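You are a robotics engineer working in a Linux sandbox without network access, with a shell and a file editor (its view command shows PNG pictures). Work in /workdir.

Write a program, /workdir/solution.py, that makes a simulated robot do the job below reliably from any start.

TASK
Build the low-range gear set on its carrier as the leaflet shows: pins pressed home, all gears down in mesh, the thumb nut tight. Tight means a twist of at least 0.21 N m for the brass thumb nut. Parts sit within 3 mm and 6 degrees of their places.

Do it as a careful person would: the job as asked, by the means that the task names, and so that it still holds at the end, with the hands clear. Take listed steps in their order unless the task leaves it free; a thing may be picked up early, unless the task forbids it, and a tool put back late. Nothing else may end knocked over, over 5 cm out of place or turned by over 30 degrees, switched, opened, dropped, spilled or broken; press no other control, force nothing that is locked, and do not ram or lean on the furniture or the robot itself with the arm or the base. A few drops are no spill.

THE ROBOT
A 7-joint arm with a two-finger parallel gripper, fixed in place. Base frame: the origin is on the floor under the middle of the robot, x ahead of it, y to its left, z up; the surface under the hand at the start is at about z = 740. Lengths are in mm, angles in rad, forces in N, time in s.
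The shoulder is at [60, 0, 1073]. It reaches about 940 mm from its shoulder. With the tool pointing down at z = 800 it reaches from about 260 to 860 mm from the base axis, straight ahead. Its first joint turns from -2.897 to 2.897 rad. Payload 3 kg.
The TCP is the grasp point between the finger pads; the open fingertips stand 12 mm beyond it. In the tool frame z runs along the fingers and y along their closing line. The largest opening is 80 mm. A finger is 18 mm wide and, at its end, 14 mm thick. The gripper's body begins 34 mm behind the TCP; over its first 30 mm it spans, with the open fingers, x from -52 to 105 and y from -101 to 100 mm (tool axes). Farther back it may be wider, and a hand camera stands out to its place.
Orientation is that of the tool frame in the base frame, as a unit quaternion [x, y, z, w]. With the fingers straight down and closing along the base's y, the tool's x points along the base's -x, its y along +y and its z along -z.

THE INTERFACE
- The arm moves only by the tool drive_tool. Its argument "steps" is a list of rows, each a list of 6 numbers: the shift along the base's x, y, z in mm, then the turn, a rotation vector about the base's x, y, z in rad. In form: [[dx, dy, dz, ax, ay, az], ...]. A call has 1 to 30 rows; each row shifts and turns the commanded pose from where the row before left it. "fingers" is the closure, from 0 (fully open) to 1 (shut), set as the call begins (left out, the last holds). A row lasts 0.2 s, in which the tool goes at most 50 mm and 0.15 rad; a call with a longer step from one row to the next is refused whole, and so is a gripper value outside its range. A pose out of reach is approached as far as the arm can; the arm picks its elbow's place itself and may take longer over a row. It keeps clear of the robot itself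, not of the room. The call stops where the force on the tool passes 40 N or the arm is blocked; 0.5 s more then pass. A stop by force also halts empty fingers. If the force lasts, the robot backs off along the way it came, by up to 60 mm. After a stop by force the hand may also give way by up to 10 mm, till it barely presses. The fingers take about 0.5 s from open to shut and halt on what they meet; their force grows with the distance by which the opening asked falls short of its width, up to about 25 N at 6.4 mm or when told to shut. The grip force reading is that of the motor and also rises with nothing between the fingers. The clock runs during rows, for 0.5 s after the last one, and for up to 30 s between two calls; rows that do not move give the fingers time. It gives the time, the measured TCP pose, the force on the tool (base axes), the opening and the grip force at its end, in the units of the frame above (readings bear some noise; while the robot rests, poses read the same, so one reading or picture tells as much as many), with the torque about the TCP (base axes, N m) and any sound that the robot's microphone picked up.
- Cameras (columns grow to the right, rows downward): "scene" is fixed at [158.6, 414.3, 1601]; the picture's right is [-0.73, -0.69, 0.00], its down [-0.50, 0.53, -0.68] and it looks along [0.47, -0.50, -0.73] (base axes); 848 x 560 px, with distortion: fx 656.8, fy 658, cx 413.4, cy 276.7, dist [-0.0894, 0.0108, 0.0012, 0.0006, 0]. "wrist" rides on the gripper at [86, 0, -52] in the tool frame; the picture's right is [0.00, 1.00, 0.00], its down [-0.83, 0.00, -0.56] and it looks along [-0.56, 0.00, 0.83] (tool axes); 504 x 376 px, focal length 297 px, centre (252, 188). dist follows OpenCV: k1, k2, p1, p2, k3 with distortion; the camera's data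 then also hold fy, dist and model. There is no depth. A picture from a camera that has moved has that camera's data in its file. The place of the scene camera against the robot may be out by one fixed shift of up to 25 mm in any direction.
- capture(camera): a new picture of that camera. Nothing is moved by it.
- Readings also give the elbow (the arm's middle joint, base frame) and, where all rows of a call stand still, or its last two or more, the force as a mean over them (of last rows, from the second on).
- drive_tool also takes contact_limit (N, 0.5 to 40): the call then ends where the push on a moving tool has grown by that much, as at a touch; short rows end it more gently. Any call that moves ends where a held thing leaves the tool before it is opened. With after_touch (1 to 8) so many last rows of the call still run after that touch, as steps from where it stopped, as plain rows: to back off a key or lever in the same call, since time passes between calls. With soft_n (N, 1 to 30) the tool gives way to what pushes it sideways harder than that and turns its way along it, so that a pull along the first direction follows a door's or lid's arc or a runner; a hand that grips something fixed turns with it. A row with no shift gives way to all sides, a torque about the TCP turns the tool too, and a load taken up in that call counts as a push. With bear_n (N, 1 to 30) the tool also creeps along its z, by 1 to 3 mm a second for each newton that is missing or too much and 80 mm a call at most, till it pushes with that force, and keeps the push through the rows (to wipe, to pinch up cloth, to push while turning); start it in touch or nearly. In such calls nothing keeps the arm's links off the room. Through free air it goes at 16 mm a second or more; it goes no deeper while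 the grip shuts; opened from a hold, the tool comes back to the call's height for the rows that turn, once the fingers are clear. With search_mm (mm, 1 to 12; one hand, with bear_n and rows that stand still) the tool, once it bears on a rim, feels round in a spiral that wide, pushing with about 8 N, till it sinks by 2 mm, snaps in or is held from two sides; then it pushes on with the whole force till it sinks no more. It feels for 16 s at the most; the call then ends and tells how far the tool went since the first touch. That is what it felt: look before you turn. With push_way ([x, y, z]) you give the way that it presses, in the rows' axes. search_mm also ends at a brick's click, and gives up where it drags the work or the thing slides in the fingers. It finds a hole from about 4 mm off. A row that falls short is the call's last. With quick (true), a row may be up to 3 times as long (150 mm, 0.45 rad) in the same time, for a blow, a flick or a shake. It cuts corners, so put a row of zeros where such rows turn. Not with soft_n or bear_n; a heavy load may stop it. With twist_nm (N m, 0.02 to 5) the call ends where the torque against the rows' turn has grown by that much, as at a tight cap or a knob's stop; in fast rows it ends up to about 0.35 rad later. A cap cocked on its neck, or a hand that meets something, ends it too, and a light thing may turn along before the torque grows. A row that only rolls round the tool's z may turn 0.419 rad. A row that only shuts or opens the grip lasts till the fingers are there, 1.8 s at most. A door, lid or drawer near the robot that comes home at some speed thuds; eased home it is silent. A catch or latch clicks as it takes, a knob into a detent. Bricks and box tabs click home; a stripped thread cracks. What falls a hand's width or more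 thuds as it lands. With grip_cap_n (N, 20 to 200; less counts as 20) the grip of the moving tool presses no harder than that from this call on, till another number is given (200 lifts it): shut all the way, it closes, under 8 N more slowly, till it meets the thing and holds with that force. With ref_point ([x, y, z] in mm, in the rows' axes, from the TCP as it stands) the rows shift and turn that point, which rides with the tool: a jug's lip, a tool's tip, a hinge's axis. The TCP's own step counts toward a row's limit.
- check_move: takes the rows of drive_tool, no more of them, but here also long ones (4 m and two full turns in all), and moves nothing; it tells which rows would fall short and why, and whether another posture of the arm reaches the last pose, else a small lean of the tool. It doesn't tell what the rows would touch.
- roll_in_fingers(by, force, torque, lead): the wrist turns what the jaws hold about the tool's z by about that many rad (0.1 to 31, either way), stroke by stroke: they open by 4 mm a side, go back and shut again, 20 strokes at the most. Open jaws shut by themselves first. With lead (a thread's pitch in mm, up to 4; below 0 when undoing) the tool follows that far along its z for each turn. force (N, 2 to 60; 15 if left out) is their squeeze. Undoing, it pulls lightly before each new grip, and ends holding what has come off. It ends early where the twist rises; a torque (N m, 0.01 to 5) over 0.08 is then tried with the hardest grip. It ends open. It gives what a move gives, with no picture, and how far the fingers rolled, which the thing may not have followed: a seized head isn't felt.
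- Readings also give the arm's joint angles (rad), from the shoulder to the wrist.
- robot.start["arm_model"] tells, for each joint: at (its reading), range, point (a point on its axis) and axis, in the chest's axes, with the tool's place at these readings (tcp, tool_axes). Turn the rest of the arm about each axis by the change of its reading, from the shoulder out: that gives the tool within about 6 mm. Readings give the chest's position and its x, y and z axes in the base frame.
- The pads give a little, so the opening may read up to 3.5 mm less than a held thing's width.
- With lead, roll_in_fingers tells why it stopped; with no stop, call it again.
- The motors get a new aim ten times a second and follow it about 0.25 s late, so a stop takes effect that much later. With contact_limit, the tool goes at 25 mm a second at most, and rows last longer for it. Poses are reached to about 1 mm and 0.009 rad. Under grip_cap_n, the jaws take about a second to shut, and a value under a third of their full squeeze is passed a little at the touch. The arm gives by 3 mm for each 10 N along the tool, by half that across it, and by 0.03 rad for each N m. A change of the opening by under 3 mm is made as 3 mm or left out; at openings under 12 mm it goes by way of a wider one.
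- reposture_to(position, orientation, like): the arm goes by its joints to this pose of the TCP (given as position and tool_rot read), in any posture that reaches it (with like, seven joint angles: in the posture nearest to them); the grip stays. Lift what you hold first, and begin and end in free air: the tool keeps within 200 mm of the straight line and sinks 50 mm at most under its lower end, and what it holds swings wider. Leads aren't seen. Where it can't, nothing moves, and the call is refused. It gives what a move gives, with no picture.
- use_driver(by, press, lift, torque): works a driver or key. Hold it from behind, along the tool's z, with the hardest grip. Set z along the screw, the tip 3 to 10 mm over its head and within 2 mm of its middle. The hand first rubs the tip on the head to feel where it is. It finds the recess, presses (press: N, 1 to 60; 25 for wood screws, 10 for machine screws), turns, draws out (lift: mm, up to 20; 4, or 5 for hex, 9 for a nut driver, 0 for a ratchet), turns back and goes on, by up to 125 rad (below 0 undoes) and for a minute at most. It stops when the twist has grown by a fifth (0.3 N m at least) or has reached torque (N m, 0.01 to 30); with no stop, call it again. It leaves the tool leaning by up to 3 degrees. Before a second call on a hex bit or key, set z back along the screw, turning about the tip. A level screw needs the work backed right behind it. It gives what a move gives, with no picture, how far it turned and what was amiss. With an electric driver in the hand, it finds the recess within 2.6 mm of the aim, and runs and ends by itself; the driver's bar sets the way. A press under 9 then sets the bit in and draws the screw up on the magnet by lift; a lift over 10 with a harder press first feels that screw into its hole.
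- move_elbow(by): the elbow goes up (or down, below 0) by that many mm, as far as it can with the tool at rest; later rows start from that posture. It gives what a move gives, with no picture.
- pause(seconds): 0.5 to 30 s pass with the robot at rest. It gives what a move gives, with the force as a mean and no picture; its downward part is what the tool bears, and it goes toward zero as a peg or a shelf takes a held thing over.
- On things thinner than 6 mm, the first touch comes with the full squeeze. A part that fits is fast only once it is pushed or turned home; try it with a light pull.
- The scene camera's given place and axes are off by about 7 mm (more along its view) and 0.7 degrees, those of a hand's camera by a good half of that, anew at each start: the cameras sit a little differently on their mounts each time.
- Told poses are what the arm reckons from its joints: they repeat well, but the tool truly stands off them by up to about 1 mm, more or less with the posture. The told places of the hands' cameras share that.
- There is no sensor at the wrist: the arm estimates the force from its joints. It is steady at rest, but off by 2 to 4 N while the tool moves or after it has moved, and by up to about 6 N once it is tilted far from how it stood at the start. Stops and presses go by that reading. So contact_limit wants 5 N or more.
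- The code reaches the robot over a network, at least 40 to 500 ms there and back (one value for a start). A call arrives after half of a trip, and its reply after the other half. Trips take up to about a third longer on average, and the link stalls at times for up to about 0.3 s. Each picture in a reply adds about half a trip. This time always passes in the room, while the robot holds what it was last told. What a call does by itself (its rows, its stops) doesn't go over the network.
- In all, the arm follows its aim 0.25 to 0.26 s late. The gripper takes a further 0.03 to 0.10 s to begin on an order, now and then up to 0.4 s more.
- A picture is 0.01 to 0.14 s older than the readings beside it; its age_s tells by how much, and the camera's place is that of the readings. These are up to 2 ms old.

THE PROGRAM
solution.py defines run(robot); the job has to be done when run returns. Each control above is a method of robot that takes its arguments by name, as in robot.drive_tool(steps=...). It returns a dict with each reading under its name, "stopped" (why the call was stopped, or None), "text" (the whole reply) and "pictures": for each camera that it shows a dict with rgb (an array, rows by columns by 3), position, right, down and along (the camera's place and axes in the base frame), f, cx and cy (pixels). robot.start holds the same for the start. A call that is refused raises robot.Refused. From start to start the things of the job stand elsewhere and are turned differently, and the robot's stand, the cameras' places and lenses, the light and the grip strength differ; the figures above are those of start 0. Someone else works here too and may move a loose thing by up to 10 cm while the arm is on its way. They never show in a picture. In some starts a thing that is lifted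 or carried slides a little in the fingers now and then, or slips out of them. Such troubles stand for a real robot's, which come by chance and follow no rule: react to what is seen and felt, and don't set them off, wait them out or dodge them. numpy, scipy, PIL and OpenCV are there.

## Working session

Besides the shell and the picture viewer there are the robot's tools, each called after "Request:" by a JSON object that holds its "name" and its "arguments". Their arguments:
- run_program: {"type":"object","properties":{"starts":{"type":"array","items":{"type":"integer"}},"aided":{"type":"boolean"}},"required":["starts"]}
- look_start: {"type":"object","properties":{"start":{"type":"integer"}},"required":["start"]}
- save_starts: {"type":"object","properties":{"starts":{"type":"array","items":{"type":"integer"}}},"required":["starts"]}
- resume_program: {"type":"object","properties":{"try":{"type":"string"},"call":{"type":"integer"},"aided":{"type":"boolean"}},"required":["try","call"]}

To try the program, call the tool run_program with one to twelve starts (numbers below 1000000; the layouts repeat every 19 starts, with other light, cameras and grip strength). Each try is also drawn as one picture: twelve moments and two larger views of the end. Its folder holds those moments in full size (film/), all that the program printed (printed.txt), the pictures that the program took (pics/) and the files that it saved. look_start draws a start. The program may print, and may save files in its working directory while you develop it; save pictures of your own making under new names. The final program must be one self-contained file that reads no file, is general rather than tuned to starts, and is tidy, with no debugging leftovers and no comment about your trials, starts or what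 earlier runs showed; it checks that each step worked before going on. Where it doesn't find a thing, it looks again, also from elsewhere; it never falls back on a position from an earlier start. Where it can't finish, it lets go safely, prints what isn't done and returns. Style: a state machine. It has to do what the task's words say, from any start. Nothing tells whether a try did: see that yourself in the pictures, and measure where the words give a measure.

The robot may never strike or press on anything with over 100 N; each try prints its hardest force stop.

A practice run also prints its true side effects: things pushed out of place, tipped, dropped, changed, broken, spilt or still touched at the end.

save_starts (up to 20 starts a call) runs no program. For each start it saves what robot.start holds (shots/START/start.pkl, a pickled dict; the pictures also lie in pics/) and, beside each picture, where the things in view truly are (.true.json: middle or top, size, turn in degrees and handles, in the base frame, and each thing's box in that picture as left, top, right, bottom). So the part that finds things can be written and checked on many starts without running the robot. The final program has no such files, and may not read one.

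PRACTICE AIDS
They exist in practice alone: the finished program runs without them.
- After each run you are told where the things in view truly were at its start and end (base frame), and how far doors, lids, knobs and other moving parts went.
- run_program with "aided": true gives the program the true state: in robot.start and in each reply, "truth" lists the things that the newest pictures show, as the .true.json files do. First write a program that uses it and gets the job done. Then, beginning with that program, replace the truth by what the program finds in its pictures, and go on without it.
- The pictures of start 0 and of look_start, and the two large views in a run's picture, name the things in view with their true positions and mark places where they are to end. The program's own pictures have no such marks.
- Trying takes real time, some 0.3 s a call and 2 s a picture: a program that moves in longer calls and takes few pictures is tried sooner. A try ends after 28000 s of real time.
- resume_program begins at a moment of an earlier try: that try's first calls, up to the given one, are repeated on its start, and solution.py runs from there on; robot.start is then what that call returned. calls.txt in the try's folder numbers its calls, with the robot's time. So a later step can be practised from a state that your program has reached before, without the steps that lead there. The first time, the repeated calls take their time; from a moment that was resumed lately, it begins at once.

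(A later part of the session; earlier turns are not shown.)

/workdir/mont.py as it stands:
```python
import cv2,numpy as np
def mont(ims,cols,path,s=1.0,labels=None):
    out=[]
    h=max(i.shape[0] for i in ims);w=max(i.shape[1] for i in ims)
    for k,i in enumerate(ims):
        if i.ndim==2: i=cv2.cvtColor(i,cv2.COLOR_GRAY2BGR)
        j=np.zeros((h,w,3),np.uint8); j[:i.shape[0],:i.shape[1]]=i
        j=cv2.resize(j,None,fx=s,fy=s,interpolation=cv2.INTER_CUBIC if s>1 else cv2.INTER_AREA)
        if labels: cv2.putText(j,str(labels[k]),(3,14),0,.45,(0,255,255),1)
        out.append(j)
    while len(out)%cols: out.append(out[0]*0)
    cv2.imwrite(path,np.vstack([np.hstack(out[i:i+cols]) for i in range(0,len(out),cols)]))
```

View /workdir/v/a.png

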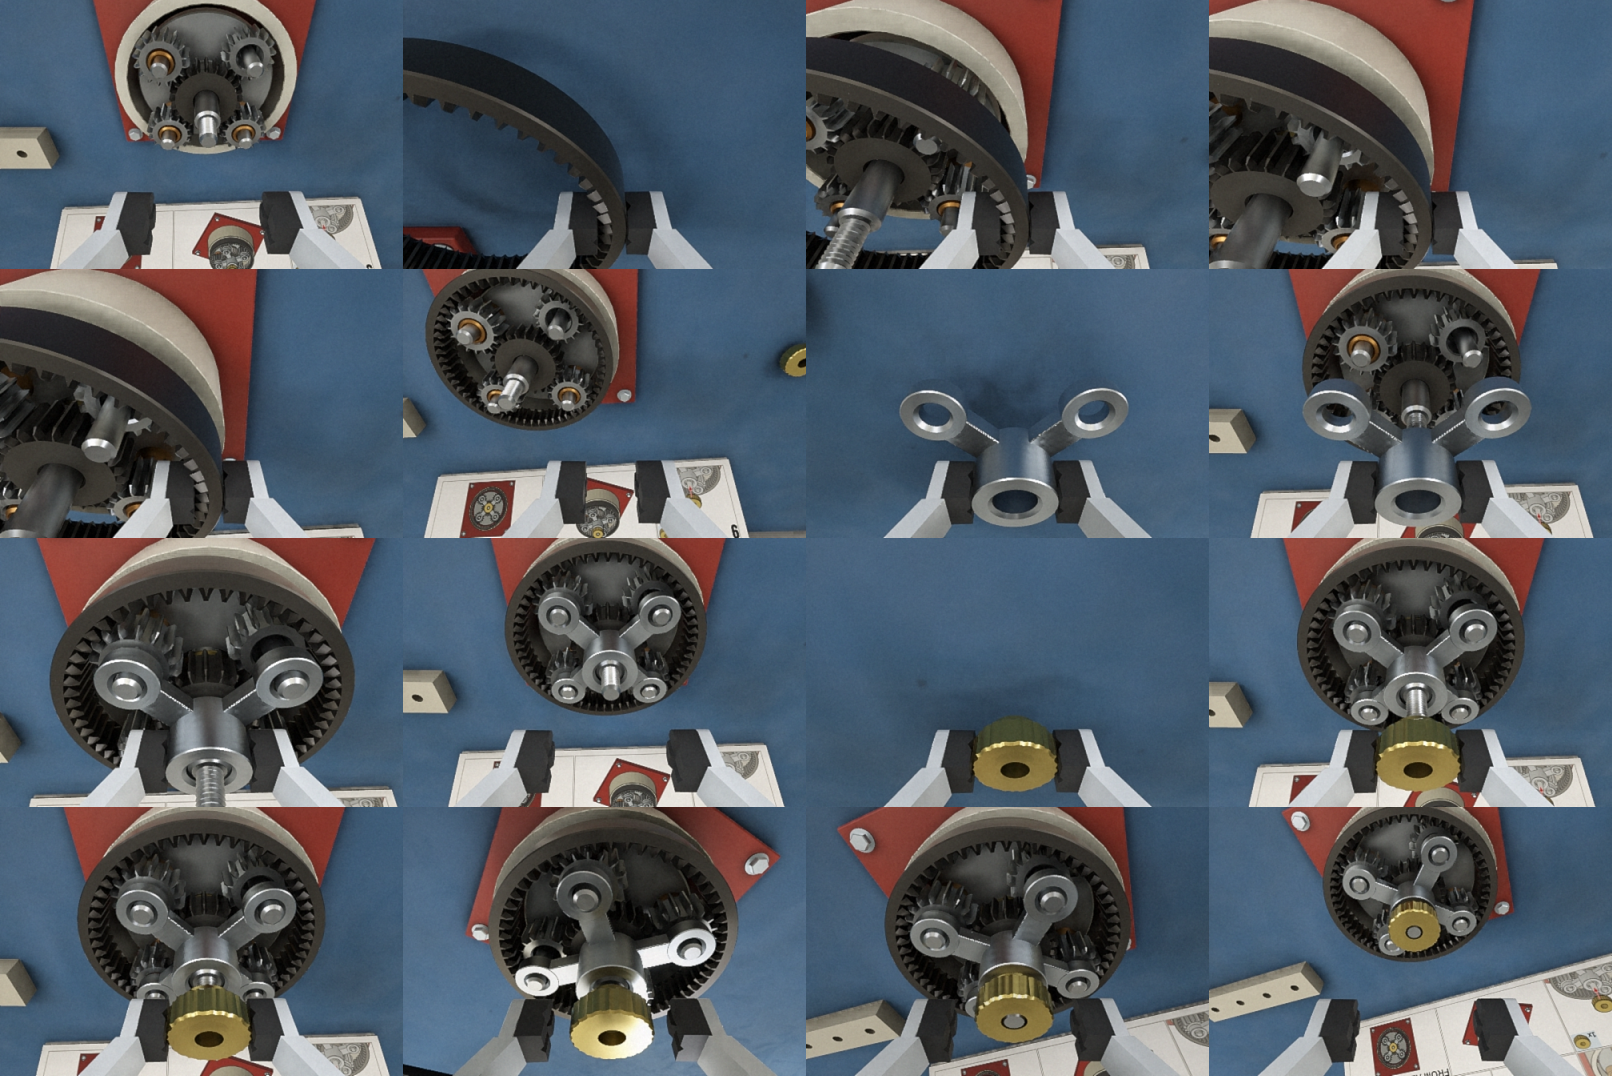

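```bash
cd /workdir; grep -o "^{'stopped.*'truth'" runs/003_start0/printed.txt | cut -c1-900; mkdir -p src; cat > src/10_core.py <<'E'
"""Builds the low-range planetary gear set on its carrier, in the leaflet's order.

Lengths are in mm, angles in rad, forces in N; places are in the robot's base frame.
"""
from collections import namedtuple
from dataclasses import dataclass

import cv2
import numpy as np
from scipy.ndimage import gaussian_filter1d, map_coordinates
from scipy.optimize import least_squares
from scipy.spatial.transform import Rotation

PI = np.pi
UP = np.array([0.0, 0.0, 1.0])

# The robot.
SHOULDER = np.array([60.0, 0.0, 1073.0])
MAX_OPENING = 80.0
FINGERTIP = 12.0

# The carrier on its base plate.
TABLE_Z = 740.0
PLATE_Z, PLATE_HALF = TABLE_Z + 9.0, 86.0
DISC_Z, DISC_R = TABLE_Z + 40.0, 52.1
RIM_Z, RIM_INNER, RIM_OUTER = TABLE_Z + 49.5, 58.8, 68.0
PIN_CIRCLE, HOLE_R = 40.0, 6.3
SHAFT_TOP = DISC_Z + 72.0

SURVEY_Z = TABLE_Z + 290.0


# ---------------------------------------------------------------- geometry

def heading(angle):
    """Level unit vector(s) at the given angle(s) from the base's x."""
    angle = np.asarray(angle, float)
    return np.stack([np.cos(angle), np.sin(angle), np.zeros_like(angle)], -1)


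def at(place, z):
    return np.array([place[0], place[1], z], float)


def wrap(angle, period=2 * PI):
    return (angle + period / 2) % period - period / 2


def azimuth(place):
    return float(np.arctan2(place[1] - SHOULDER[1], place[0] - SHOULDER[0]))


def apart(a, b):
    """Level distance between two places."""
    return float(np.hypot(a[0] - b[0], a[1] - b[1]))


def ramp(value, zero, one):
    return np.clip((value - zero) / (one - zero), 0, 1)


def spokes(count):
    return heading(np.arange(count) * 2 * PI / count)


class Pose(namedtuple("Pose", "p yaw lean", defaults=(0.0,))):
    """Tool pose: the camera looks towards `yaw`, and `lean` swings the fingertips that way."""

    @property
    def axes(self):
        return Rotation.from_euler("yz", [PI - self.lean, self.yaw]).as_matrix()

    def raised(self, by):
        return self._replace(p=self.p + by * UP)

    def level(self, z):
        return self._replace(p=at(self.p, z))


def finger_corners(opening, side):
    """Corners of one finger in the tool frame."""
    return np.array([[x, side * (opening / 2 + y), z] for x in (-10, 10)
                     for y, z in ((0, FINGERTIP), (14, FINGERTIP), (0, -36), (28, -36))])


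# ---------------------------------------------------------------- pictures

BRIGHT = np.array([1, 1, 1]) / 3
BLUE = np.array([-1.0, 0.0, 1.0])

# Points on an edge, its direction there, its outward side, and the colour that grows outward.
Edge = namedtuple("Edge", "points along outward colour")


def circle(centre, radius, colour, count=60):
    out = spokes(count)
    return Edge(centre + radius * out, np.cross(UP, out), out, colour)


class View:
    """One picture with its camera; `mount` corrects the camera's told place and axes."""

    def __init__(self, picture, mount=None):
        self.rgb = np.asarray(picture["rgb"], np.float32)
        self.told_place = np.array(picture["position"], float)
        self.told_axes = np.stack([picture[k] for k in ("right", "down", "along")], 1)
        self.focal = np.array([picture["f"], picture.get("fy", picture["f"])])
        self.middle = np.array([picture["cx"], picture["cy"]]) - 0.5
        self.dist = np.array(picture.get("dist", np.zeros(5)), float)
        self.free = np.ones(self.rgb.shape[:2], np.float32)
        self.remount(np.zeros(6) if mount is None else mount)

    def remount(self, mount):
        self.place = self.told_place + self.told_axes @ mount[:3]
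        self.axes = self.told_axes @ Rotation.from_rotvec(mount[3:] / 1000).as_matrix()

    def hide_fingers(self, tcp, axes, opening):
        for side in (-1, 1):
            corners = self.project(tcp + finger_corners(opening, side) @ axes.T)
            cv2.fillConvexPoly(self.free, cv2.convexHull(corners.round().astype(np.int32)), 0)

    def project(self, points):
        local = (points - self.place) @ self.axes
        flat = np.clip(local[..., :2] / np.maximum(local[..., 2:], 1.0), -1.3, 1.3)
        if self.dist.any():
            k1, k2, p1, p2, k3 = self.dist
            x, y = flat[..., 0], flat[..., 1]
            r2 = x * x + y * y
            gain = 1 + r2 * (k1 + r2 * (k2 + r2 * k3))
            flat = np.stack([x * gain + 2 * p1 * x * y + p2 * (r2 + 2 * x * x),
                             y * gain + 2 * p2 * x * y + p1 * (r2 + 2 * y * y)], -1)
        return flat * self.focal + self.middle

    def sample(self, image, points):
        """Values of a picture-sized array at a 2-D array of points; 0 outside the picture."""
        return cv2.remap(image, self.project(points).astype(np.float32), None, cv2.INTER_LINEAR)

    def trace(self, edge, reach):
        """Seeks an edge within `reach` px of its place: pixels, normals and which were found."""
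        pixels = self.project(edge.points)
        normals = (self.project(edge.points + 0.1 * edge.along) - pixels)[:, ::-1] * [1, -1]
        normals /= np.linalg.norm(normals, axis=1, keepdims=True) + 1e-9
        outward = self.project(edge.points + 0.1 * edge.outward) - pixels
        normals *= np.sign((outward * normals).sum(1))[:, None]
        steps = np.arange(-reach - 2, reach + 2.01, 0.25)
        grid = (pixels[:, None] + steps[:, None] * normals[:, None]).transpose(2, 0, 1)[::-1]
        profile = map_coordinates(self.rgb @ edge.colour.astype(np.float32), grid, order=1, mode="nearest")
        slope = 4 * gaussian_filter1d(profile, 2.5, axis=1, order=1)[:, 8:-8]
        peak = slope.argmax(1)
        inner = np.clip(peak, 1, slope.shape[1] - 2)
        before, top, after = (slope[np.arange(len(peak)), inner + k] for k in (-1, 0, 1))
        found = (peak == inner) & (top > 4)
        shift = steps[inner + 8] + 0.125 * (before - after) / np.minimum(before - 2 * top + after, -1e-6)
        pixels = pixels + np.where(found, shift, 0)[:, None] * normals
        return pixels, normals, found & (map_coordinates(self.free, pixels.T[::-1], order=0) > 0)


def fit_edges(model, start, reaches, spread=None):
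    """Fits the parameters of `model`, which yields (view, edge) pairs, to the pictures.

    Returns them with the share of the edges' points that lie on an edge in the pictures.
    """
    start = values = np.array(start, float)
    spread = np.full(len(start), 30.0) if spread is None else np.array(spread, float)
    for reach in reaches:
        traces = [view.trace(edge, reach) for view, edge in model(values)]

        def misses(trial):
            gaps = [((view.project(edge.points) - pixels) * normals).sum(1)[found]
                    for (view, edge), (pixels, normals, found) in zip(model(trial), traces)]
            return np.concatenate(gaps + [0.3 * (trial - start) / spread])

        result = least_squares(misses, values, loss="cauchy", f_scale=0.2 * reach, x_scale=spread, max_nfev=15)
        values = result.x
    hits = np.count_nonzero(np.abs(result.fun[:-len(start)]) < 0.8)
    return values, hits / sum(len(found) for _, _, found in traces)


def level_grid(centre, half, step):
    """A square of level points about a centre; x runs down its rows, y along its columns."""
    ticks = np.arange(-round(half / step), round(half / step) + 1) * step
    return centre + np.stack(np.broadcast_arrays(ticks[:, None], ticks[None], 0.0), -1)


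# ---------------------------------------------------------------- finding the carrier

def find_plate(view):
    """Middle and turn of the red base plate, or None."""
    r, g, b = cv2.split(cv2.GaussianBlur(view.rgb, (0, 0), 0.8))
    red = ((r > 1.6 * g + 5) & (r > 1.6 * b + 5) & (g < 1.6 * b + 5)) * view.free
    step = 2.0
    grid = level_grid(at(SHOULDER + [400, 0, 0], PLATE_Z), 900, step)
    mask = (view.sample(red.astype(np.float32), grid) > 0.5).astype(np.uint8)
    _, labels = cv2.connectedComponents(cv2.dilate(mask, np.ones((3, 3), np.uint8)))
    sizes = np.bincount(labels[mask > 0], minlength=1) * step ** 2
    for label in np.argsort(-sizes)[:6]:
        if sizes[label] < 4000:
            break
        points = grid[(labels == label) & (mask > 0)][:, :2].astype(np.float32)
        turns = np.arange(0, PI / 2, 0.01)
        spans = np.stack([points @ heading(turns + k * PI / 2)[:, :2].T for k in range(2)])
        low, high = spans.min(1), spans.max(1)
        on_border = ((spans < low[:, None] + 5) | (spans > high[:, None] - 5)).sum((0, 1))
        k = on_border.argmax()
        if np.abs(high[:, k] - low[:, k] - 2 * PLATE_HALF).max() < 22:
            middle = (high[:, k] + low[:, k]) / 2
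            return at(middle @ heading([turns[k], turns[k] + PI / 2]), DISC_Z), turns[k]
    return None


def pin_places(centre, turn):
    return centre + PIN_CIRCLE * heading(turn + PI / 4 + np.arange(4) * PI / 2)


def carrier_edges(view, centre, turn):
    yield circle(at(centre, RIM_Z), RIM_INNER, BRIGHT, 90)
    yield circle(at(centre, RIM_Z), RIM_OUTER, -BRIGHT, 90)
    yield circle(at(centre, DISC_Z), DISC_R, -BRIGHT, 90)
    for hole in pin_places(at(centre, DISC_Z), turn):
        yield circle(hole, HOLE_R, -BRIGHT, 24)


def fit_carrier(views, centre, turn):
    """Finds the bare carrier and the hand camera's mount together from views all round it."""
    def model(values):
        for view in views:
            view.remount(values[3:])
            for edge in carrier_edges(view, values[:2], values[2]):
                yield view, edge

    values, share = fit_edges(model, np.r_[centre[:2], turn, np.zeros(6)], (14, 9, 5, 3, 2, 1.5),
                              spread=[20, 20, 0.2, 4, 4, 4, 7, 7, 7])
    return at(values, DISC_Z), values[2], values[3:], share

E
cat > src/30_arm.py <<'E'

# ---------------------------------------------------------------- the arm

class Arm:
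    """Moves the tool to poses and keeps the latest readings."""

    def __init__(self, robot):
        self.robot = robot
        self.reading = robot.start
        self.mount = np.zeros(6)
        self.heard = []
        self.aim = self.measured()

    @property
    def tcp(self):
        return np.array(self.reading["position"], float)

    @property
    def axes(self):
        return Rotation.from_quat(self.reading["tool_rot"]).as_matrix()

    @property
    def opening(self):
        return self.reading["grip_width"]

    def measured(self):
        """The measured pose, its yaw unwound by the last joint's angle."""
        axes = self.axes
        yaw = np.arctan2(-axes[0, 1], axes[1, 1])
        unwound = azimuth(self.tcp) - self.reading["joint angles"][6]
        return Pose(self.tcp, unwound + wrap(yaw - unwound), np.arctan2(-axes[2, 0], -axes[2, 2]))

    def look(self):
        view = View(self.robot.capture(camera="wrist")["pictures"]["wrist"], self.mount)
        view.hide_fingers(self.tcp, self.axes, self.opening)
        return view

    def move(self, goal, speed=200.0, **options):
        a = self.aim
        count = int(np.ceil(max(np.linalg.norm(goal.p - a.p) / (0.2 * speed),
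                                np.hypot(goal.yaw - a.yaw, goal.lean - a.lean) / 0.14, 1)))
        poses = [Pose(*(s + (e - s) * k / count for s, e in zip(a, goal))) for k in range(count + 1)]
        rows = [np.r_[b.p - a.p, Rotation.from_matrix(b.axes @ a.axes.T).as_rotvec()].tolist()
                for a, b in zip(poses, poses[1:])] + [[0.0] * 6]
        for k in range(0, len(rows), 30):
            self.reading = self.robot.drive_tool(steps=rows[k:k + 30], **options)
        self.aim = goal

E
cat > spy.py <<'E'

import pickle as _pk, time as _tm
class Spy:
    def __init__(s, r):
        s._r = r; s.start = r.start; s.Refused = r.Refused; s.log = []; s.tag = ''; s._add('start', {}, r.start)
    def _add(s, name, kw, rep):
        d = {k: v for k, v in rep.items() if k != 'pictures'}
        d['pictures'] = {c: {**p, 'rgb': cv2.imencode('.png', np.asarray(p['rgb']))[1]} for c, p in rep.get('pictures', {}).items()}
        s.log.append((name, s.tag, kw, d))
    def __getattr__(s, name):
        f = getattr(s._r, name)
        def g(**kw):
            rep = f(**kw); s._add(name, kw, rep); return rep
        return g
_run = run
def run(robot):
    spy = Spy(robot)
    try: _run(spy)
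    finally:
        _pk.dump(spy.log, open('log.pkl', 'wb')); print(' ' * 3000)
E
cat src/10_core.py src/30_arm.py > solution.py; cat >> solution.py <<'E'
def run(robot):
    arm = Arm(robot)
    c, turn = find_plate(View(robot.start['pictures']['scene']))
    az = azimuth(c); print(c, turn, arm.aim)
    arm.move(Pose(at(c - 100 * heading(az), SURVEY_Z), az)); robot.tag = 'plate'
    v = arm.look(); c, turn = find_plate(v); print(c, turn); views = [v]; robot.tag = 'cal'
    for d in (-1.5, 0, 1.5, 3.0):
        arm.move(Pose(at(c, SHAFT_TOP + 30), az + d)); views.append(arm.look())
    c, turn, arm.mount, share = fit_carrier(views, c, turn); print(c, turn, arm.mount, share)
    arm.move(Pose(at(c, SURVEY_Z), az)); robot.tag = 'survey'
    for r, d in ((330, -.75), (330, 0), (330, .75), (580, .66), (580, .22), (580, -.22), (580, -.66)):
        arm.move(Pose(at(SHOULDER + r * heading(az + d), SURVEY_Z), az + d)); arm.look()
    T = {(t['name'], tuple(t['centre'])): t for l in robot.log for t in l[3]['truth']}
    print([t for t in T.values() if t['name'] not in ('bronze bush','planet gear','planet pin','thrust bearing','sun gear','ring gear','carrier cross')])
    seen = {}
    for t in T.values():
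        p = np.array(t['centre']); n = t['name']
        if n == 'leaflet' or apart(p, SHOULDER) > 740 or seen.get(n, 0) >= 1: continue
        seen[n] = seen.get(n, 0) + 1
        y = azimuth(p); p = p - 10 * heading(y) + (59.5 * heading(y + PI / 2) if 'ring gear' == n else 0)
        arm.move(Pose(at(p, 1000), y), fingers=.4); arm.move(Pose(at(p, t['foot_top_z'][1] + (90 if 'ring gear' == n else 50)), y)); robot.tag = n; arm.look(); arm.move(Pose(at(p, 1000), y))
E
cat spy.py >> solution.py
python3 -c "
exec(open('src/10_core.py').read())
import pickle,time
for i in range(19):
    d=pickle.load(open(f'shots/{i}/start.pkl','rb')); t=time.time(); r=find_plate(View(d['pictures']['scene'])); print(i,r and (r[0].round(),r[1].round(2)),find_plate(View(d['pictures']['wrist'])) is not None, round(time.time()-t,2))
print(Pose(0,.3,.2).axes)
"
```

```text
{'stopped': None, 'text': 'would fall short: row 1 (row 1: the arm is stretched; short by 103.0 mm and 0.0 rad; no clear posture reaches the last pose from here)', 'would fall short': 'row 1 (row 1: the arm is stretched; short by 103.0 mm and 0.0 rad; no clear posture reaches the last pose from here)', 'truth'
{'stopped': None, 'text': 'every row is in reach', 'every row is in reach': '', 'truth'
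0 (array([ 551., -128.,  780.]), np.float64(0.0)) True 0.16
1 (array([471., 477., 780.]), np.float64(0.79)) True 0.1
2 (array([ 560., -122.,  780.]), np.float64(1.56)) True 0.1
3 (array([613.,  14., 780.]), np.float64(0.0)) True 0.09
4 (array([544., -43., 780.]), np.float64(0.01)) True 0.09
5 (array([470., 483., 780.]), np.float64(0.79)) True 0.09
6 (array([601., 148., 780.]), np.float64(0.0)) True 0.09
7 (array([648., -62., 780.]), np.float64(0.0)) True 0.09
8 (array([605., 105., 780.]), np.float64(0.0)) True 0.09
9 (array([552.,  63., 780.]), np.float64(0.0)) True 0.1
10 (array([505., 436., 780.]), np.float64(0.78)) False 0.09
11 (array([558.,  72., 780.]), np.float64(0.02)) True 0.1
12 (array([615., 125., 780.]), np.float64(0.0)) True 0.09
13 (array([349., 595., 780.]), np.float64(0.79)) False 0.1
14 (array([587.,  94., 780.]), np.float64(0.0)) True 0.09
15 (array([600.,  -2., 780.]), np.float64(0.0)) True 0.1
16 (array([620., 161., 780.]), np.float64(0.01)) True 0.09
17 (array([603.,  33., 780.]), np.float64(0.0)) True 0.1
18 (array([569.,  48., 780.]), np.float64(0.0)) False 0.09
[[-0.93629336 -0.29552021  0.18979606]
 [-0.28962948  0.95533649  0.0587108 ]
 [-0.19866933  0.         -0.98006658]]
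```

Request:
{"name": "run_program", "arguments": {"starts": [1,3,5,7,9,10,12,13,16,18], "aided": true}}

```text
start 1: the program ran to its end; ended at 70 s after 45 calls; force stops 0; side effects: none; picture: runs/007_start1/film.png
truly, at the start (base frame, mm): bronze bush middle [487.0, 311.0, 756.0], turned -99.0 degrees; planet gear middle [792.0, 145.0, 750.0], turned -77.0 degrees; bronze bush middle [493.0, 655.0, 756.0], turned 23.0 degrees; planet gear middle [557.0, 410.0, 750.0], turned -131.0 degrees; bronze bush middle [820.0, 293.0, 756.0], turned 124.0 degrees; planet gear middle [465.0, 221.0, 750.0], turned 55.0 degrees; bronze bush middle [552.0, 108.0, 756.0], turned -30.0 degrees; planet gear middle [625.0, 446.0, 750.0], turned -116.0 degrees; thrust bearing middle [207.0, 709.0, 745.0], turned -101.0 degrees; sun gear middle [440.0, 706.0, 750.0], turned -133.0 degrees; ring gear middle [307.0, 629.0, 750.0], turned 132.0 degrees; carrier cross middle [159.0, 809.0, 752.0], turned -45.0 degrees; planet pin middle [639.0, 362.0, 770.0], turned -56.0 degrees; planet pin middle [664.0, 325.0, 770.0], turned -56.0 degrees; planet pin middle [689.0, 289.0, 770.0], turned -56.0 degrees; planet pin middle [714.0, 253.0, 770.0], turned -56.0 degrees
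truly, at the end (base frame, mm): bronze bush middle [487.0, 311.0, 756.0], turned -99.0 degrees; planet gear middle [792.0, 145.0, 750.0], turned -77.0 degrees; bronze bush middle [493.0, 655.0, 756.0], turned 23.0 degrees; planet gear middle [557.0, 410.0, 750.0], turned -131.0 degrees; bronze bush middle [820.0, 293.0, 756.0], turned 124.0 degrees; planet gear middle [465.0, 221.0, 750.0], turned 55.0 degrees; bronze bush middle [552.0, 108.0, 756.0], turned -30.0 degrees; planet gear middle [625.0, 446.0, 750.0], turned -116.0 degrees; thrust bearing middle [207.0, 709.0, 745.0], turned -101.0 degrees; sun gear middle [440.0, 706.0, 750.0], turned -133.0 degrees; ring gear middle [307.0, 629.0, 750.0], turned 132.0 degrees; carrier cross middle [159.0, 809.0, 752.0], turned -45.0 degrees; planet pin middle [639.0, 362.0, 770.0], turned -56.0 degrees; planet pin middle [664.0, 325.0, 770.0], turned -56.0 degrees; planet pin middle [689.0, 289.0, 770.0], turned -56.0 degrees; planet pin middle [714.0, 253.0, 770.0], turned -56.0 degrees

start 3: the program ran to its end; ended at 74 s after 49 calls; force stops 0; side effects: none; picture: runs/007_start3/film.png
truly, at the start (base frame, mm): bronze bush middle [576.0, -193.0, 756.0], turned -49.0 degrees; planet gear middle [467.0, -39.0, 750.0], turned 166.0 degrees; bronze bush middle [506.0, -169.0, 756.0], turned -87.0 degrees; planet gear middle [782.0, 26.0, 750.0], turned 82.0 degrees; bronze bush middle [634.0, -173.0, 756.0], turned -179.0 degrees; planet gear middle [496.0, -107.0, 750.0], turned 175.0 degrees; bronze bush middle [671.0, -214.0, 756.0], turned 5.0 degrees; planet gear middle [604.0, -428.0, 750.0], turned 83.0 degrees; thrust bearing middle [891.0, 288.0, 745.0], turned 71.0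 degrees; sun gear middle [707.0, 198.0, 750.0], turned 130.0 degrees; ring gear middle [586.0, 191.0, 750.0], turned -91.0 degrees; carrier cross middle [636.0, 415.0, 752.0], turned 38.0 degrees; planet pin middle [757.0, -142.0, 770.0], turned -84.0 degrees; planet pin middle [762.0, -185.0, 770.0], turned -84.0 degrees; planet pin middle [767.0, -229.0, 770.0], turned -84.0 degrees; planet pin middle [771.0, -273.0, 770.0], turned -84.0 degrees
truly, at the end (base frame, mm): bronze bush middle [576.0, -193.0, 756.0], turned -49.0 degrees; planet gear middle [467.0, -39.0, 750.0], turned 166.0 degrees; bronze bush middle [506.0, -169.0, 756.0], turned -87.0 degrees; planet gear middle [782.0, 26.0, 750.0], turned 82.0 degrees; bronze bush middle [634.0, -173.0, 756.0], turned -179.0 degrees; planet gear middle [496.0, -107.0, 750.0], turned 175.0 degrees; bronze bush middle [671.0, -214.0, 756.0], turned 5.0 degrees; planet gear middle [604.0, -428.0, 750.0], turned 83.0 degrees; thrust bearing middle [891.0, 288.0, 745.0], turned 71.0 degrees; sun gear middle [707.0, 198.0, 750.0], turned 130.0 degrees; ring gear middle [586.0, 191.0, 750.0], turned -91.0 degrees; carrier cross middle [636.0, 415.0, 752.0], turned 38.0 degrees; planet pin middle [757.0, -142.0, 770.0], turned -84.0 degrees; planet pin middle [762.0, -185.0, 770.0], turned -84.0 degrees; planet pin middle [767.0, -229.0, 770.0], turned -84.0 degrees; planet pin middle [771.0, -273.0, 770.0], turned -84.0 degrees

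start 5: the program ran to its end; ended at 81 s after 41 calls; force stops 0; side effects: none; picture: runs/007_start5/film.png
truly, at the start (base frame, mm): bronze bush middle [341.0, 432.0, 756.0], turned -9.0 degrees; planet gear middle [477.0, 194.0, 750.0], turned 164.0 degrees; bronze bush middle [427.0, 314.0, 756.0], turned 107.0 degrees; planet gear middle [822.0, 412.0, 750.0], turned -57.0 degrees; bronze bush middle [570.0, 352.0, 756.0], turned 12.0 degrees; planet gear middle [756.0, 511.0, 750.0], turned 7.0 degrees; bronze bush middle [565.0, 246.0, 756.0], turned 161.0 degrees; planet gear middle [840.0, 268.0, 750.0], turned -157.0 degrees; thrust bearing middle [427.0, 658.0, 745.0], turned -108.0 degrees; sun gear middle [510.0, 620.0, 750.0], turned -129.0 degrees; ring gear middle [244.0, 548.0, 750.0], turned -165.0 degrees; carrier cross middle [119.0, 791.0, 752.0], turned -102.0 degrees; planet pin middle [654.0, 422.0, 770.0], turned -42.0 degrees; planet pin middle [687.0, 393.0, 770.0], turned -42.0 degrees; planet pin middle [719.0, 363.0, 770.0], turned -42.0 degrees; planet pin middle [752.0, 334.0, 770.0], turned -42.0 degrees
truly, at the end (base frame, mm): bronze bush middle [341.0, 432.0, 756.0], turned -9.0 degrees; planet gear middle [477.0, 194.0, 750.0], turned 164.0 degrees; bronze bush middle [427.0, 314.0, 756.0], turned 107.0 degrees; planet gear middle [822.0, 412.0, 750.0], turned -57.0 degrees; bronze bush middle [570.0, 352.0, 756.0], turned 12.0 degrees; planet gear middle [756.0, 511.0, 750.0], turned 7.0 degrees; bronze bush middle [565.0, 246.0, 756.0], turned 161.0 degrees; planet gear middle [840.0, 268.0, 750.0], turned -157.0 degrees; thrust bearing middle [427.0, 658.0, 745.0], turned -108.0 degrees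; sun gear middle [510.0, 620.0, 750.0], turned -129.0 degrees; ring gear middle [244.0, 548.0, 750.0], turned -165.0 degrees; carrier cross middle [119.0, 791.0, 752.0], turned -102.0 degrees; planet pin middle [654.0, 422.0, 770.0], turned -42.0 degrees; planet pin middle [687.0, 393.0, 770.0], turned -42.0 degrees; planet pin middle [719.0, 363.0, 770.0], turned -42.0 degrees; planet pin middle [752.0, 334.0, 770.0], turned -42.0 degrees

start 7: the program ran to its end; ended at 94 s after 53 calls; force stops 0; side effects: none; picture: runs/007_start7/film.png
truly, at the start (base frame, mm): bronze bush middle [545.0, -340.0, 756.0], turned 102.0 degrees; planet gear middle [829.0, -362.0, 750.0], turned 32.0 degrees; bronze bush middle [474.0, -105.0, 756.0], turned -13.0 degrees; planet gear middle [806.0, -287.0, 750.0], turned -171.0 degrees; bronze bush middle [606.0, -200.0, 756.0], turned 14.0 degrees; planet gear middle [517.0, -452.0, 750.0], turned 175.0 degrees; bronze bush middle [459.0, -234.0, 756.0], turned -21.0 degrees; planet gear middle [660.0, -430.0, 750.0], turned -98.0 degrees; thrust bearing middle [553.0, 282.0, 745.0], turned -114.0 degrees; sun gear middle [733.0, -63.0, 750.0], turned -164.0 degrees; ring gear middle [407.0, 78.0, 750.0], turned -93.0 degrees; carrier cross middle [411.0, 260.0, 752.0], turned 119.0 degrees; planet pin middle [713.0, -205.0, 770.0], turned -94.0 degrees; planet pin middle [709.0, -249.0, 770.0], turned -94.0 degrees; planet pin middle [706.0, -293.0, 770.0], turned -94.0 degrees; planet pin middle [703.0, -337.0, 770.0], turned -94.0 degrees
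truly, at the end (base frame, mm): bronze bush middle [545.0, -340.0, 756.0], turned 102.0 degrees; planet gear middle [829.0, -362.0, 750.0], turned 32.0 degrees; bronze bush middle [474.0, -105.0, 756.0], turned -13.0 degrees; planet gear middle [806.0, -287.0, 750.0], turned -171.0 degrees; bronze bush middle [606.0, -200.0, 756.0], turned 14.0 degrees; planet gear middle [517.0, -452.0, 750.0], turned 175.0 degrees; bronze bush middle [459.0, -234.0, 756.0], turned -21.0 degrees; planet gear middle [660.0, -430.0, 750.0], turned -98.0 degrees; thrust bearing middle [553.0, 282.0, 745.0], turned -114.0 degrees; sun gear middle [733.0, -63.0, 750.0], turned -164.0 degrees; ring gear middle [407.0, 78.0, 750.0], turned -93.0 degrees; carrier cross middle [411.0, 260.0, 752.0], turned 119.0 degrees; planet pin middle [713.0, -205.0, 770.0], turned -94.0 degrees; planet pin middle [709.0, -249.0, 770.0], turned -94.0 degrees; planet pin middle [706.0, -293.0, 770.0], turned -94.0 degrees; planet pin middle [703.0, -337.0, 770.0], turned -94.0 degrees

start 9: the program ran to its end; ended at 89 s after 53 calls; force stops 0; side effects: none; picture: runs/007_start9/film.png
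truly, at the start (base frame, mm): bronze bush middle [555.0, -118.0, 756.0], turned 4.0 degrees; planet gear middle [712.0, 137.0, 750.0], turned -69.0 degrees; bronze bush middle [501.0, -124.0, 756.0], turned -52.0 degrees; planet gear middle [443.0, -144.0, 750.0], turned -106.0 degrees; bronze bush middle [689.0, 32.0, 756.0], turned 6.0 degrees; planet gear middle [650.0, -296.0, 750.0], turned -65.0 degrees; bronze bush middle [728.0, -92.0, 756.0], turned -40.0 degrees; planet gear middle [428.0, -78.0, 750.0], turned -63.0 degrees; thrust bearing middle [345.0, 184.0, 745.0], turned -111.0 degrees; sun gear middle [688.0, 300.0, 750.0], turned -35.0 degrees; ring gear middle [551.0, 238.0, 750.0], turned 12.0 degrees; carrier cross middle [522.0, 390.0, 752.0], turned -132.0 degrees; planet pin middle [659.0, -97.0, 770.0], turned -101.0 degrees; planet pin middle [650.0, -141.0, 770.0], turned -101.0 degrees; planet pin middle [641.0, -184.0, 770.0], turned -101.0 degrees; planet pin middle [633.0, -227.0, 770.0], turned -101.0 degrees
truly, at the end (base frame, mm): bronze bush middle [523.0, -202.0, 756.0], turned -5.0 degrees; planet gear middle [712.0, 137.0, 750.0], turned -69.0 degrees; bronze bush middle [501.0, -124.0, 756.0], turned -52.0 degrees; planet gear middle [443.0, -144.0, 750.0], turned -106.0 degrees; bronze bush middle [689.0, 32.0, 756.0], turned 6.0 degrees; planet gear middle [650.0, -296.0, 750.0], turned -65.0 degrees; bronze bush middle [728.0, -92.0, 756.0], turned -40.0 degrees; planet gear middle [428.0, -78.0, 750.0], turned -63.0 degrees; thrust bearing middle [345.0, 184.0, 745.0], turned -111.0 degrees; sun gear middle [688.0, 300.0, 750.0], turned -35.0 degrees; ring gear middle [551.0, 238.0, 750.0], turned 12.0 degrees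; carrier cross middle [522.0, 390.0, 752.0], turned -132.0 degrees; planet pin middle [659.0, -97.0, 770.0], turned -101.0 degrees; planet pin middle [650.0, -141.0, 770.0], turned -101.0 degrees; planet pin middle [641.0, -184.0, 770.0], turned -101.0 degrees; planet pin middle [633.0, -227.0, 770.0], turned -101.0 degrees

start 10: the program ran to its end; ended at 77 s after 49 calls; force stops 0; side effects: none; picture: runs/007_start10/film.png
truly, at the start (base frame, mm): bronze bush middle [535.0, 85.0, 756.0], turned -62.0 degrees; planet gear middle [588.0, 561.0, 750.0], turned 56.0 degrees; bronze bush middle [584.0, 102.0, 756.0], turned -71.0 degrees; planet gear middle [633.0, 500.0, 750.0], turned 177.0 degrees; bronze bush middle [610.0, 191.0, 756.0], turned -177.0 degrees; planet gear middle [871.0, 191.0, 750.0], turned -131.0 degrees; bronze bush middle [773.0, 189.0, 756.0], turned -177.0 degrees; planet gear middle [480.0, 256.0, 750.0], turned 163.0 degrees; thrust bearing middle [399.0, 550.0, 745.0], turned 155.0 degrees; sun gear middle [127.0, 670.0, 750.0], turned -139.0 degrees; ring gear middle [243.0, 462.0, 750.0], turned 36.0 degrees; carrier cross middle [422.0, 796.0, 752.0], turned -86.0 degrees; planet pin middle [679.0, 424.0, 770.0], turned -68.0 degrees; planet pin middle [696.0, 383.0, 770.0], turned -68.0 degrees; planet pin middle [712.0, 342.0, 770.0], turned -68.0 degrees; planet pin middle [728.0, 301.0, 770.0], turned -68.0 degrees
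truly, at the end (base frame, mm): bronze bush middle [535.0, 85.0, 756.0], turned -62.0 degrees; planet gear middle [588.0, 561.0, 750.0], turned 56.0 degrees; bronze bush middle [584.0, 102.0, 756.0], turned -71.0 degrees; planet gear middle [633.0, 500.0, 750.0], turned 177.0 degrees; bronze bush middle [610.0, 191.0, 756.0], turned -177.0 degrees; planet gear middle [871.0, 191.0, 750.0], turned -131.0 degrees; bronze bush middle [773.0, 189.0, 756.0], turned -177.0 degrees; planet gear middle [480.0, 256.0, 750.0], turned 163.0 degrees; thrust bearing middle [399.0, 550.0, 745.0], turned 155.0 degrees; sun gear middle [127.0, 670.0, 750.0], turned -139.0 degrees; ring gear middle [243.0, 462.0, 750.0], turned 36.0 degrees; carrier cross middle [422.0, 796.0, 752.0], turned -86.0 degrees; planet pin middle [679.0, 424.0, 770.0], turned -68.0 degrees; planet pin middle [696.0, 383.0, 770.0], turned -68.0 degrees; planet pin middle [712.0, 342.0, 770.0], turned -68.0 degrees; planet pin middle [728.0, 301.0, 770.0], turned -68.0 degrees

start 12: the program ran to its end; ended at 90 s after 53 calls; force stops 0; side effects: none; picture: runs/007_start12/film.png
truly, at the start (base frame, mm): bronze bush middle [651.0, -178.0, 756.0], turned 131.0 degrees; planet gear middle [778.0, -295.0, 750.0], turned -78.0 degrees; bronze bush middle [666.0, -70.0, 756.0], turned 165.0 degrees; planet gear middle [562.0, -118.0, 750.0], turned -7.0 degrees; bronze bush middle [619.0, -35.0, 756.0], turned -34.0 degrees; planet gear middle [867.0, -200.0, 750.0], turned -26.0 degrees; bronze bush middle [551.0, -15.0, 756.0], turned -5.0 degrees; planet gear middle [790.0, -198.0, 750.0], turned -50.0 degrees; thrust bearing middle [757.0, 22.0, 745.0], turned 12.0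 degrees; sun gear middle [763.0, 173.0, 750.0], turned -53.0 degrees; ring gear middle [569.0, 289.0, 750.0], turned -2.0 degrees; carrier cross middle [534.0, 440.0, 752.0], turned 17.0 degrees; planet pin middle [720.0, -39.0, 770.0], turned -90.0 degrees; planet pin middle [720.0, -83.0, 770.0], turned -90.0 degrees; planet pin middle [720.0, -127.0, 770.0], turned -90.0 degrees; planet pin middle [720.0, -171.0, 770.0], turned -90.0 degrees
truly, at the end (base frame, mm): bronze bush middle [651.0, -178.0, 756.0], turned 131.0 degrees; planet gear middle [778.0, -295.0, 750.0], turned -78.0 degrees; bronze bush middle [666.0, -70.0, 756.0], turned 165.0 degrees; planet gear middle [562.0, -118.0, 750.0], turned -7.0 degrees; bronze bush middle [619.0, -35.0, 756.0], turned -34.0 degrees; planet gear middle [867.0, -200.0, 750.0], turned -26.0 degrees; bronze bush middle [551.0, -15.0, 756.0], turned -5.0 degrees; planet gear middle [790.0, -198.0, 750.0], turned -50.0 degrees; thrust bearing middle [736.0, 107.0, 745.0], turned -2.0 degrees; sun gear middle [763.0, 173.0, 750.0], turned -53.0 degrees; ring gear middle [569.0, 289.0, 750.0], turned -2.0 degrees; carrier cross middle [534.0, 440.0, 752.0], turned 17.0 degrees; planet pin middle [720.0, -39.0, 770.0], turned -90.0 degrees; planet pin middle [720.0, -83.0, 770.0], turned -90.0 degrees; planet pin middle [720.0, -127.0, 770.0], turned -90.0 degrees; planet pin middle [720.0, -171.0, 770.0], turned -90.0 degrees

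start 13: the program ran to its end; ended at 72 s after 41 calls; force stops 0; side effects: none; picture: runs/007_start13/film.png
truly, at the start (base frame, mm): bronze bush middle [445.0, 424.0, 756.0], turned -117.0 degrees; planet gear middle [332.0, 404.0, 750.0], turned -135.0 degrees; bronze bush middle [548.0, 609.0, 756.0], turned 44.0 degrees; planet gear middle [705.0, 484.0, 750.0], turned -33.0 degrees; bronze bush middle [456.0, 365.0, 756.0], turned 49.0 degrees; planet gear middle [355.0, 287.0, 750.0], turned -40.0 degrees; bronze bush middle [510.0, 652.0, 756.0], turned 62.0 degrees; planet gear middle [671.0, 402.0, 750.0], turned -178.0 degrees; thrust bearing middle [471.0, 691.0, 745.0], turned 19.0 degrees; sun gear middle [58.0, 760.0, 750.0], turned 113.0 degrees; ring gear middle [178.0, 648.0, 750.0], turned -41.0 degrees; carrier cross middle [393.0, 736.0, 752.0], turned 126.0 degrees; planet pin middle [519.0, 564.0, 770.0], turned -44.0 degrees; planet pin middle [550.0, 534.0, 770.0], turned -44.0 degrees; planet pin middle [582.0, 504.0, 770.0], turned -44.0 degrees; planet pin middle [614.0, 473.0, 770.0], turned -44.0 degrees
truly, at the end (base frame, mm): bronze bush middle [400.0, 340.0, 756.0], turned -134.0 degrees; planet gear middle [332.0, 404.0, 750.0], turned -135.0 degrees; bronze bush middle [548.0, 609.0, 756.0], turned 44.0 degrees; planet gear middle [705.0, 484.0, 750.0], turned -33.0 degrees; bronze bush middle [456.0, 365.0, 756.0], turned 49.0 degrees; planet gear middle [355.0, 287.0, 750.0], turned -40.0 degrees; bronze bush middle [510.0, 652.0, 756.0], turned 62.0 degrees; planet gear middle [671.0, 402.0, 750.0], turned -178.0 degrees; thrust bearing middle [471.0, 691.0, 745.0], turned 19.0 degrees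; sun gear middle [58.0, 760.0, 750.0], turned 113.0 degrees; ring gear middle [178.0, 648.0, 750.0], turned -41.0 degrees; carrier cross middle [393.0, 736.0, 752.0], turned 126.0 degrees; planet pin middle [519.0, 564.0, 770.0], turned -44.0 degrees; planet pin middle [550.0, 534.0, 770.0], turned -44.0 degrees; planet pin middle [582.0, 504.0, 770.0], turned -44.0 degrees; planet pin middle [614.0, 473.0, 770.0], turned -44.0 degrees

start 16: the program ran to its end; ended at 79 s after 49 calls; force stops 0; side effects: none; picture: runs/007_start16/film.png
truly, at the start (base frame, mm): bronze bush middle [714.0, -164.0, 756.0], turned -155.0 degrees; planet gear middle [563.0, -147.0, 750.0], turned -149.0 degrees; bronze bush middle [510.0, -315.0, 756.0], turned -58.0 degrees; planet gear middle [563.0, -26.0, 750.0], turned 150.0 degrees; bronze bush middle [376.0, -19.0, 756.0], turned 46.0 degrees; planet gear middle [638.0, -101.0, 750.0], turned -48.0 degrees; bronze bush middle [486.0, 20.0, 756.0], turned 179.0 degrees; planet gear middle [456.0, 92.0, 750.0], turned 121.0 degrees; thrust bearing middle [694.0, 326.0, 745.0], turned 76.0 degrees; sun gear middle [715.0, 509.0, 750.0], turned -82.0 degrees; ring gear middle [510.0, 301.0, 750.0], turned -180.0 degrees; carrier cross middle [518.0, 554.0, 752.0], turned -118.0 degrees; planet pin middle [737.0, 35.0, 770.0], turned -91.0 degrees; planet pin middle [736.0, -9.0, 770.0], turned -91.0 degrees; planet pin middle [736.0, -53.0, 770.0], turned -91.0 degrees; planet pin middle [735.0, -97.0, 770.0], turned -91.0 degrees
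truly, at the end (base frame, mm): bronze bush middle [652.0, -148.0, 756.0], turned -168.0 degrees; planet gear middle [563.0, -147.0, 750.0], turned -149.0 degrees; bronze bush middle [510.0, -315.0, 756.0], turned -58.0 degrees; planet gear middle [563.0, -26.0, 750.0], turned 150.0 degrees; bronze bush middle [376.0, -19.0, 756.0], turned 46.0 degrees; planet gear middle [638.0, -101.0, 750.0], turned -48.0 degrees; bronze bush middle [486.0, 20.0, 756.0], turned 179.0 degrees; planet gear middle [456.0, 92.0, 750.0], turned 121.0 degrees; thrust bearing middle [694.0, 326.0, 745.0], turned 76.0 degrees; ring gear middle [510.0, 301.0, 750.0], turned -180.0 degrees; planet pin middle [737.0, 35.0, 770.0], turned -91.0 degrees; planet pin middle [736.0, -9.0, 770.0], turned -91.0 degrees; planet pin middle [736.0, -53.0, 770.0], turned -91.0 degrees; planet pin middle [735.0, -97.0, 770.0], turned -91.0 degrees; leaflet middle [900.0, 100.0, 873.0], turned -90.0 degrees; pin holder middle [736.0, -31.0, 750.0], turned -91.0 degrees

start 18: the program ran to its end; ended at 87 s after 49 calls; force stops 0; side effects: none; picture: runs/007_start18/film.png
truly, at the start (base frame, mm): bronze bush middle [609.0, -337.0, 756.0], turned 173.0 degrees; planet gear middle [559.0, -77.0, 750.0], turned 146.0 degrees; bronze bush middle [373.0, 60.0, 756.0], turned 84.0 degrees; planet gear middle [407.0, 131.0, 750.0], turned 167.0 degrees; bronze bush middle [360.0, -43.0, 756.0], turned 72.0 degrees; planet gear middle [397.0, -173.0, 750.0], turned -71.0 degrees; bronze bush middle [824.0, -196.0, 756.0], turned -75.0 degrees; planet gear middle [697.0, -245.0, 750.0], turned 165.0 degrees; thrust bearing middle [708.0, 103.0, 745.0], turned -74.0 degrees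; sun gear middle [726.0, 368.0, 750.0], turned 84.0 degrees; ring gear middle [567.0, 285.0, 750.0], turned -152.0 degrees; carrier cross middle [522.0, 437.0, 752.0], turned -105.0 degrees; planet pin middle [692.0, -40.0, 770.0], turned -109.0 degrees; planet pin middle [678.0, -82.0, 770.0], turned -109.0 degrees; planet pin middle [664.0, -124.0, 770.0], turned -109.0 degrees; planet pin middle [650.0, -165.0, 770.0], turned -109.0 degrees
truly, at the end (base frame, mm): bronze bush middle [609.0, -337.0, 756.0], turned 173.0 degrees; planet gear middle [559.0, -77.0, 750.0], turned 146.0 degrees; bronze bush middle [373.0, 60.0, 756.0], turned 84.0 degrees; planet gear middle [407.0, 131.0, 750.0], turned 167.0 degrees; bronze bush middle [360.0, -43.0, 756.0], turned 72.0 degrees; planet gear middle [397.0, -173.0, 750.0], turned -71.0 degrees; bronze bush middle [824.0, -196.0, 756.0], turned -75.0 degrees; planet gear middle [697.0, -245.0, 750.0], turned 165.0 degrees; thrust bearing middle [708.0, 103.0, 745.0], turned -74.0 degrees; sun gear middle [726.0, 368.0, 750.0], turned 84.0 degrees; ring gear middle [567.0, 285.0, 750.0], turned -152.0 degrees; carrier cross middle [522.0, 437.0, 752.0], turned -105.0 degrees; planet pin middle [692.0, -40.0, 770.0], turned -109.0 degrees; planet pin middle [678.0, -82.0, 770.0], turned -109.0 degrees; planet pin middle [664.0, -124.0, 770.0], turned -109.0 degrees; planet pin middle [650.0, -165.0, 770.0], turned -109.0 degrees
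```

```bash
cd /workdir; for d in $(ls -d runs/* | tail -10); do echo $d; sed 's/  */ /g' $d/printed.txt | tail -n +2 | cut -c1-420; done
```

```text
runs/007_start1
[451.84875566 478.86584979 780. ] 0.79
[452.19008079 479.80092932 780. ] 1.0781232590324608 [ 3.77949482 0.70798744 -0.94855972 3.98701737 -8.32435408 -3.62611175] 0.6737704918032786
[]
 
runs/007_start10
[487.78929264 446.78734437 780. ] 0.79
[488.60595536 443.90108111 780. ] 0.812492939605403 [-1.0631891 -3.86601417 0.03636456 -3.3782056 -4.57587615 6.13723645] 0.6890710382513662
[]
 
runs/007_start12
[606. 118. 780.] 0.0
[610.74910187 119.44687984 780. ] -0.2961593238386002 [ 1.91012673 3.12337534 -1.64767099 1.27638835 -3.26248732 -6.15712464] 0.6961748633879782
[]
 
runs/007_start13
[348.40832457 587.42134635 780. ] 0.79
[346.1516026 585.76154125 780. ] 0.4957923187588605 [-1.02241974 -2.75202624 -1.08506979 0.53578262 6.85924596 7.61714733] 0.6972677595628415
[]
 
runs/007_start16
[608. 112. 780.] 0.0
[611.25512011 120.41414306 780. ] 0.0017867664632678915 [ 4.70898575 2.11481092 6.57492448 -5.07866544 5.2596175 4.88028038] 0.659016393442623
[]
 
runs/007_start18
[564. 72. 780.] 0.0
[561.10611139 69.41412483 780. ] -0.2969909958013519 [-2.37690908 -3.03719263 0.88643563 3.04644733 1.66032524 5.19825351] 0.6781420765027323
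[]
 
runs/007_start3
[611. 22. 780.] 0.0
[609.59114783 21.13302107 780. ] 0.004185642328825533 [ 0.55992835 -2.85272114 -0.28229716 0.70500056 -0.79050481 -8.17761539] 0.6617486338797814
[]
 
runs/007_start5
[449.81236502 479.77364494 780. ] 0.79
[452.59278909 480.08920188 780. ] 0.7820193930574647 [-1.60311836 -2.36219677 7.35473415 -4.86376316 -0.570537 4.84474182] 0.6754098360655738
[]
 
runs/007_start7
[607. -33. 780.] 0.0
[609.84064036 -31.65779976 780. ] 0.2902967559001673 [-2.95557849 1.22788388 4.7109571 -0.96414963 13.70135509 -5.74244244] 0.6715846994535519
[]
 
runs/007_start9
[557. 74. 780.] 0.0
[559.18596003 69.12528432 780. ] -0.28618392976535395 [-4.59133744 -1.16783775 13.18342073 -1.17351554 0.49700159 -1.78200543] 0.6797814207650273
[]
 
```

```bash
cd /workdir; cat > dev.py <<'E'
import glob,pickle,time,sys
from mont import mont
for _f in sorted(glob.glob('/workdir/src/*.py')): exec(compile(open(_f).read(),_f,'exec'))
np.set_printoptions(precision=2,suppress=True,linewidth=170)
def load(d,mount=None):
    L=pickle.load(open(d+'/log.pkl','rb')); out=[]; st=None
    for i,(name,tag,kw,r) in enumerate(L):
        if 'position' in r: st=r
        for c,p in r['pictures'].items():
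            v=View({**p,'rgb':cv2.imdecode(p['rgb'],1)},mount if c=='wrist' else None); v.cam=c; v.tag=tag; v.truth=r.get('truth'); v.st=st; v.i=i
            v.tcp=np.array(st['position']); v.tool=Rotation.from_quat(st['tool_rot']).as_matrix()
            if c=='wrist': v.hide_fingers(v.tcp,v.tool,st['grip_width'])
            out.append(v)
    return out
def bgr(v): return v.rgb[...,::-1].astype(np.uint8).copy()
def dots(im,v,X,s=1,col=(0,255,0)):
    for u in v.project(np.reshape(X,(-1,3))): cv2.circle(im,tuple(((u+.5)*s-.5).round().astype(int).tolist()),1 if s>1 else 0,col,-1)
E
python3 -c "
from dev import *
V=load('runs/007_start9');W=load('runs/007_start13')
mont([bgr(v) for v in V if v.tag in('plate','survey')]+[bgr(v) for v in V[14:22]]+[bgr(v) for v in W[10:14]],4,'v/a.png',.8)
"
```

```text
(no output)
```

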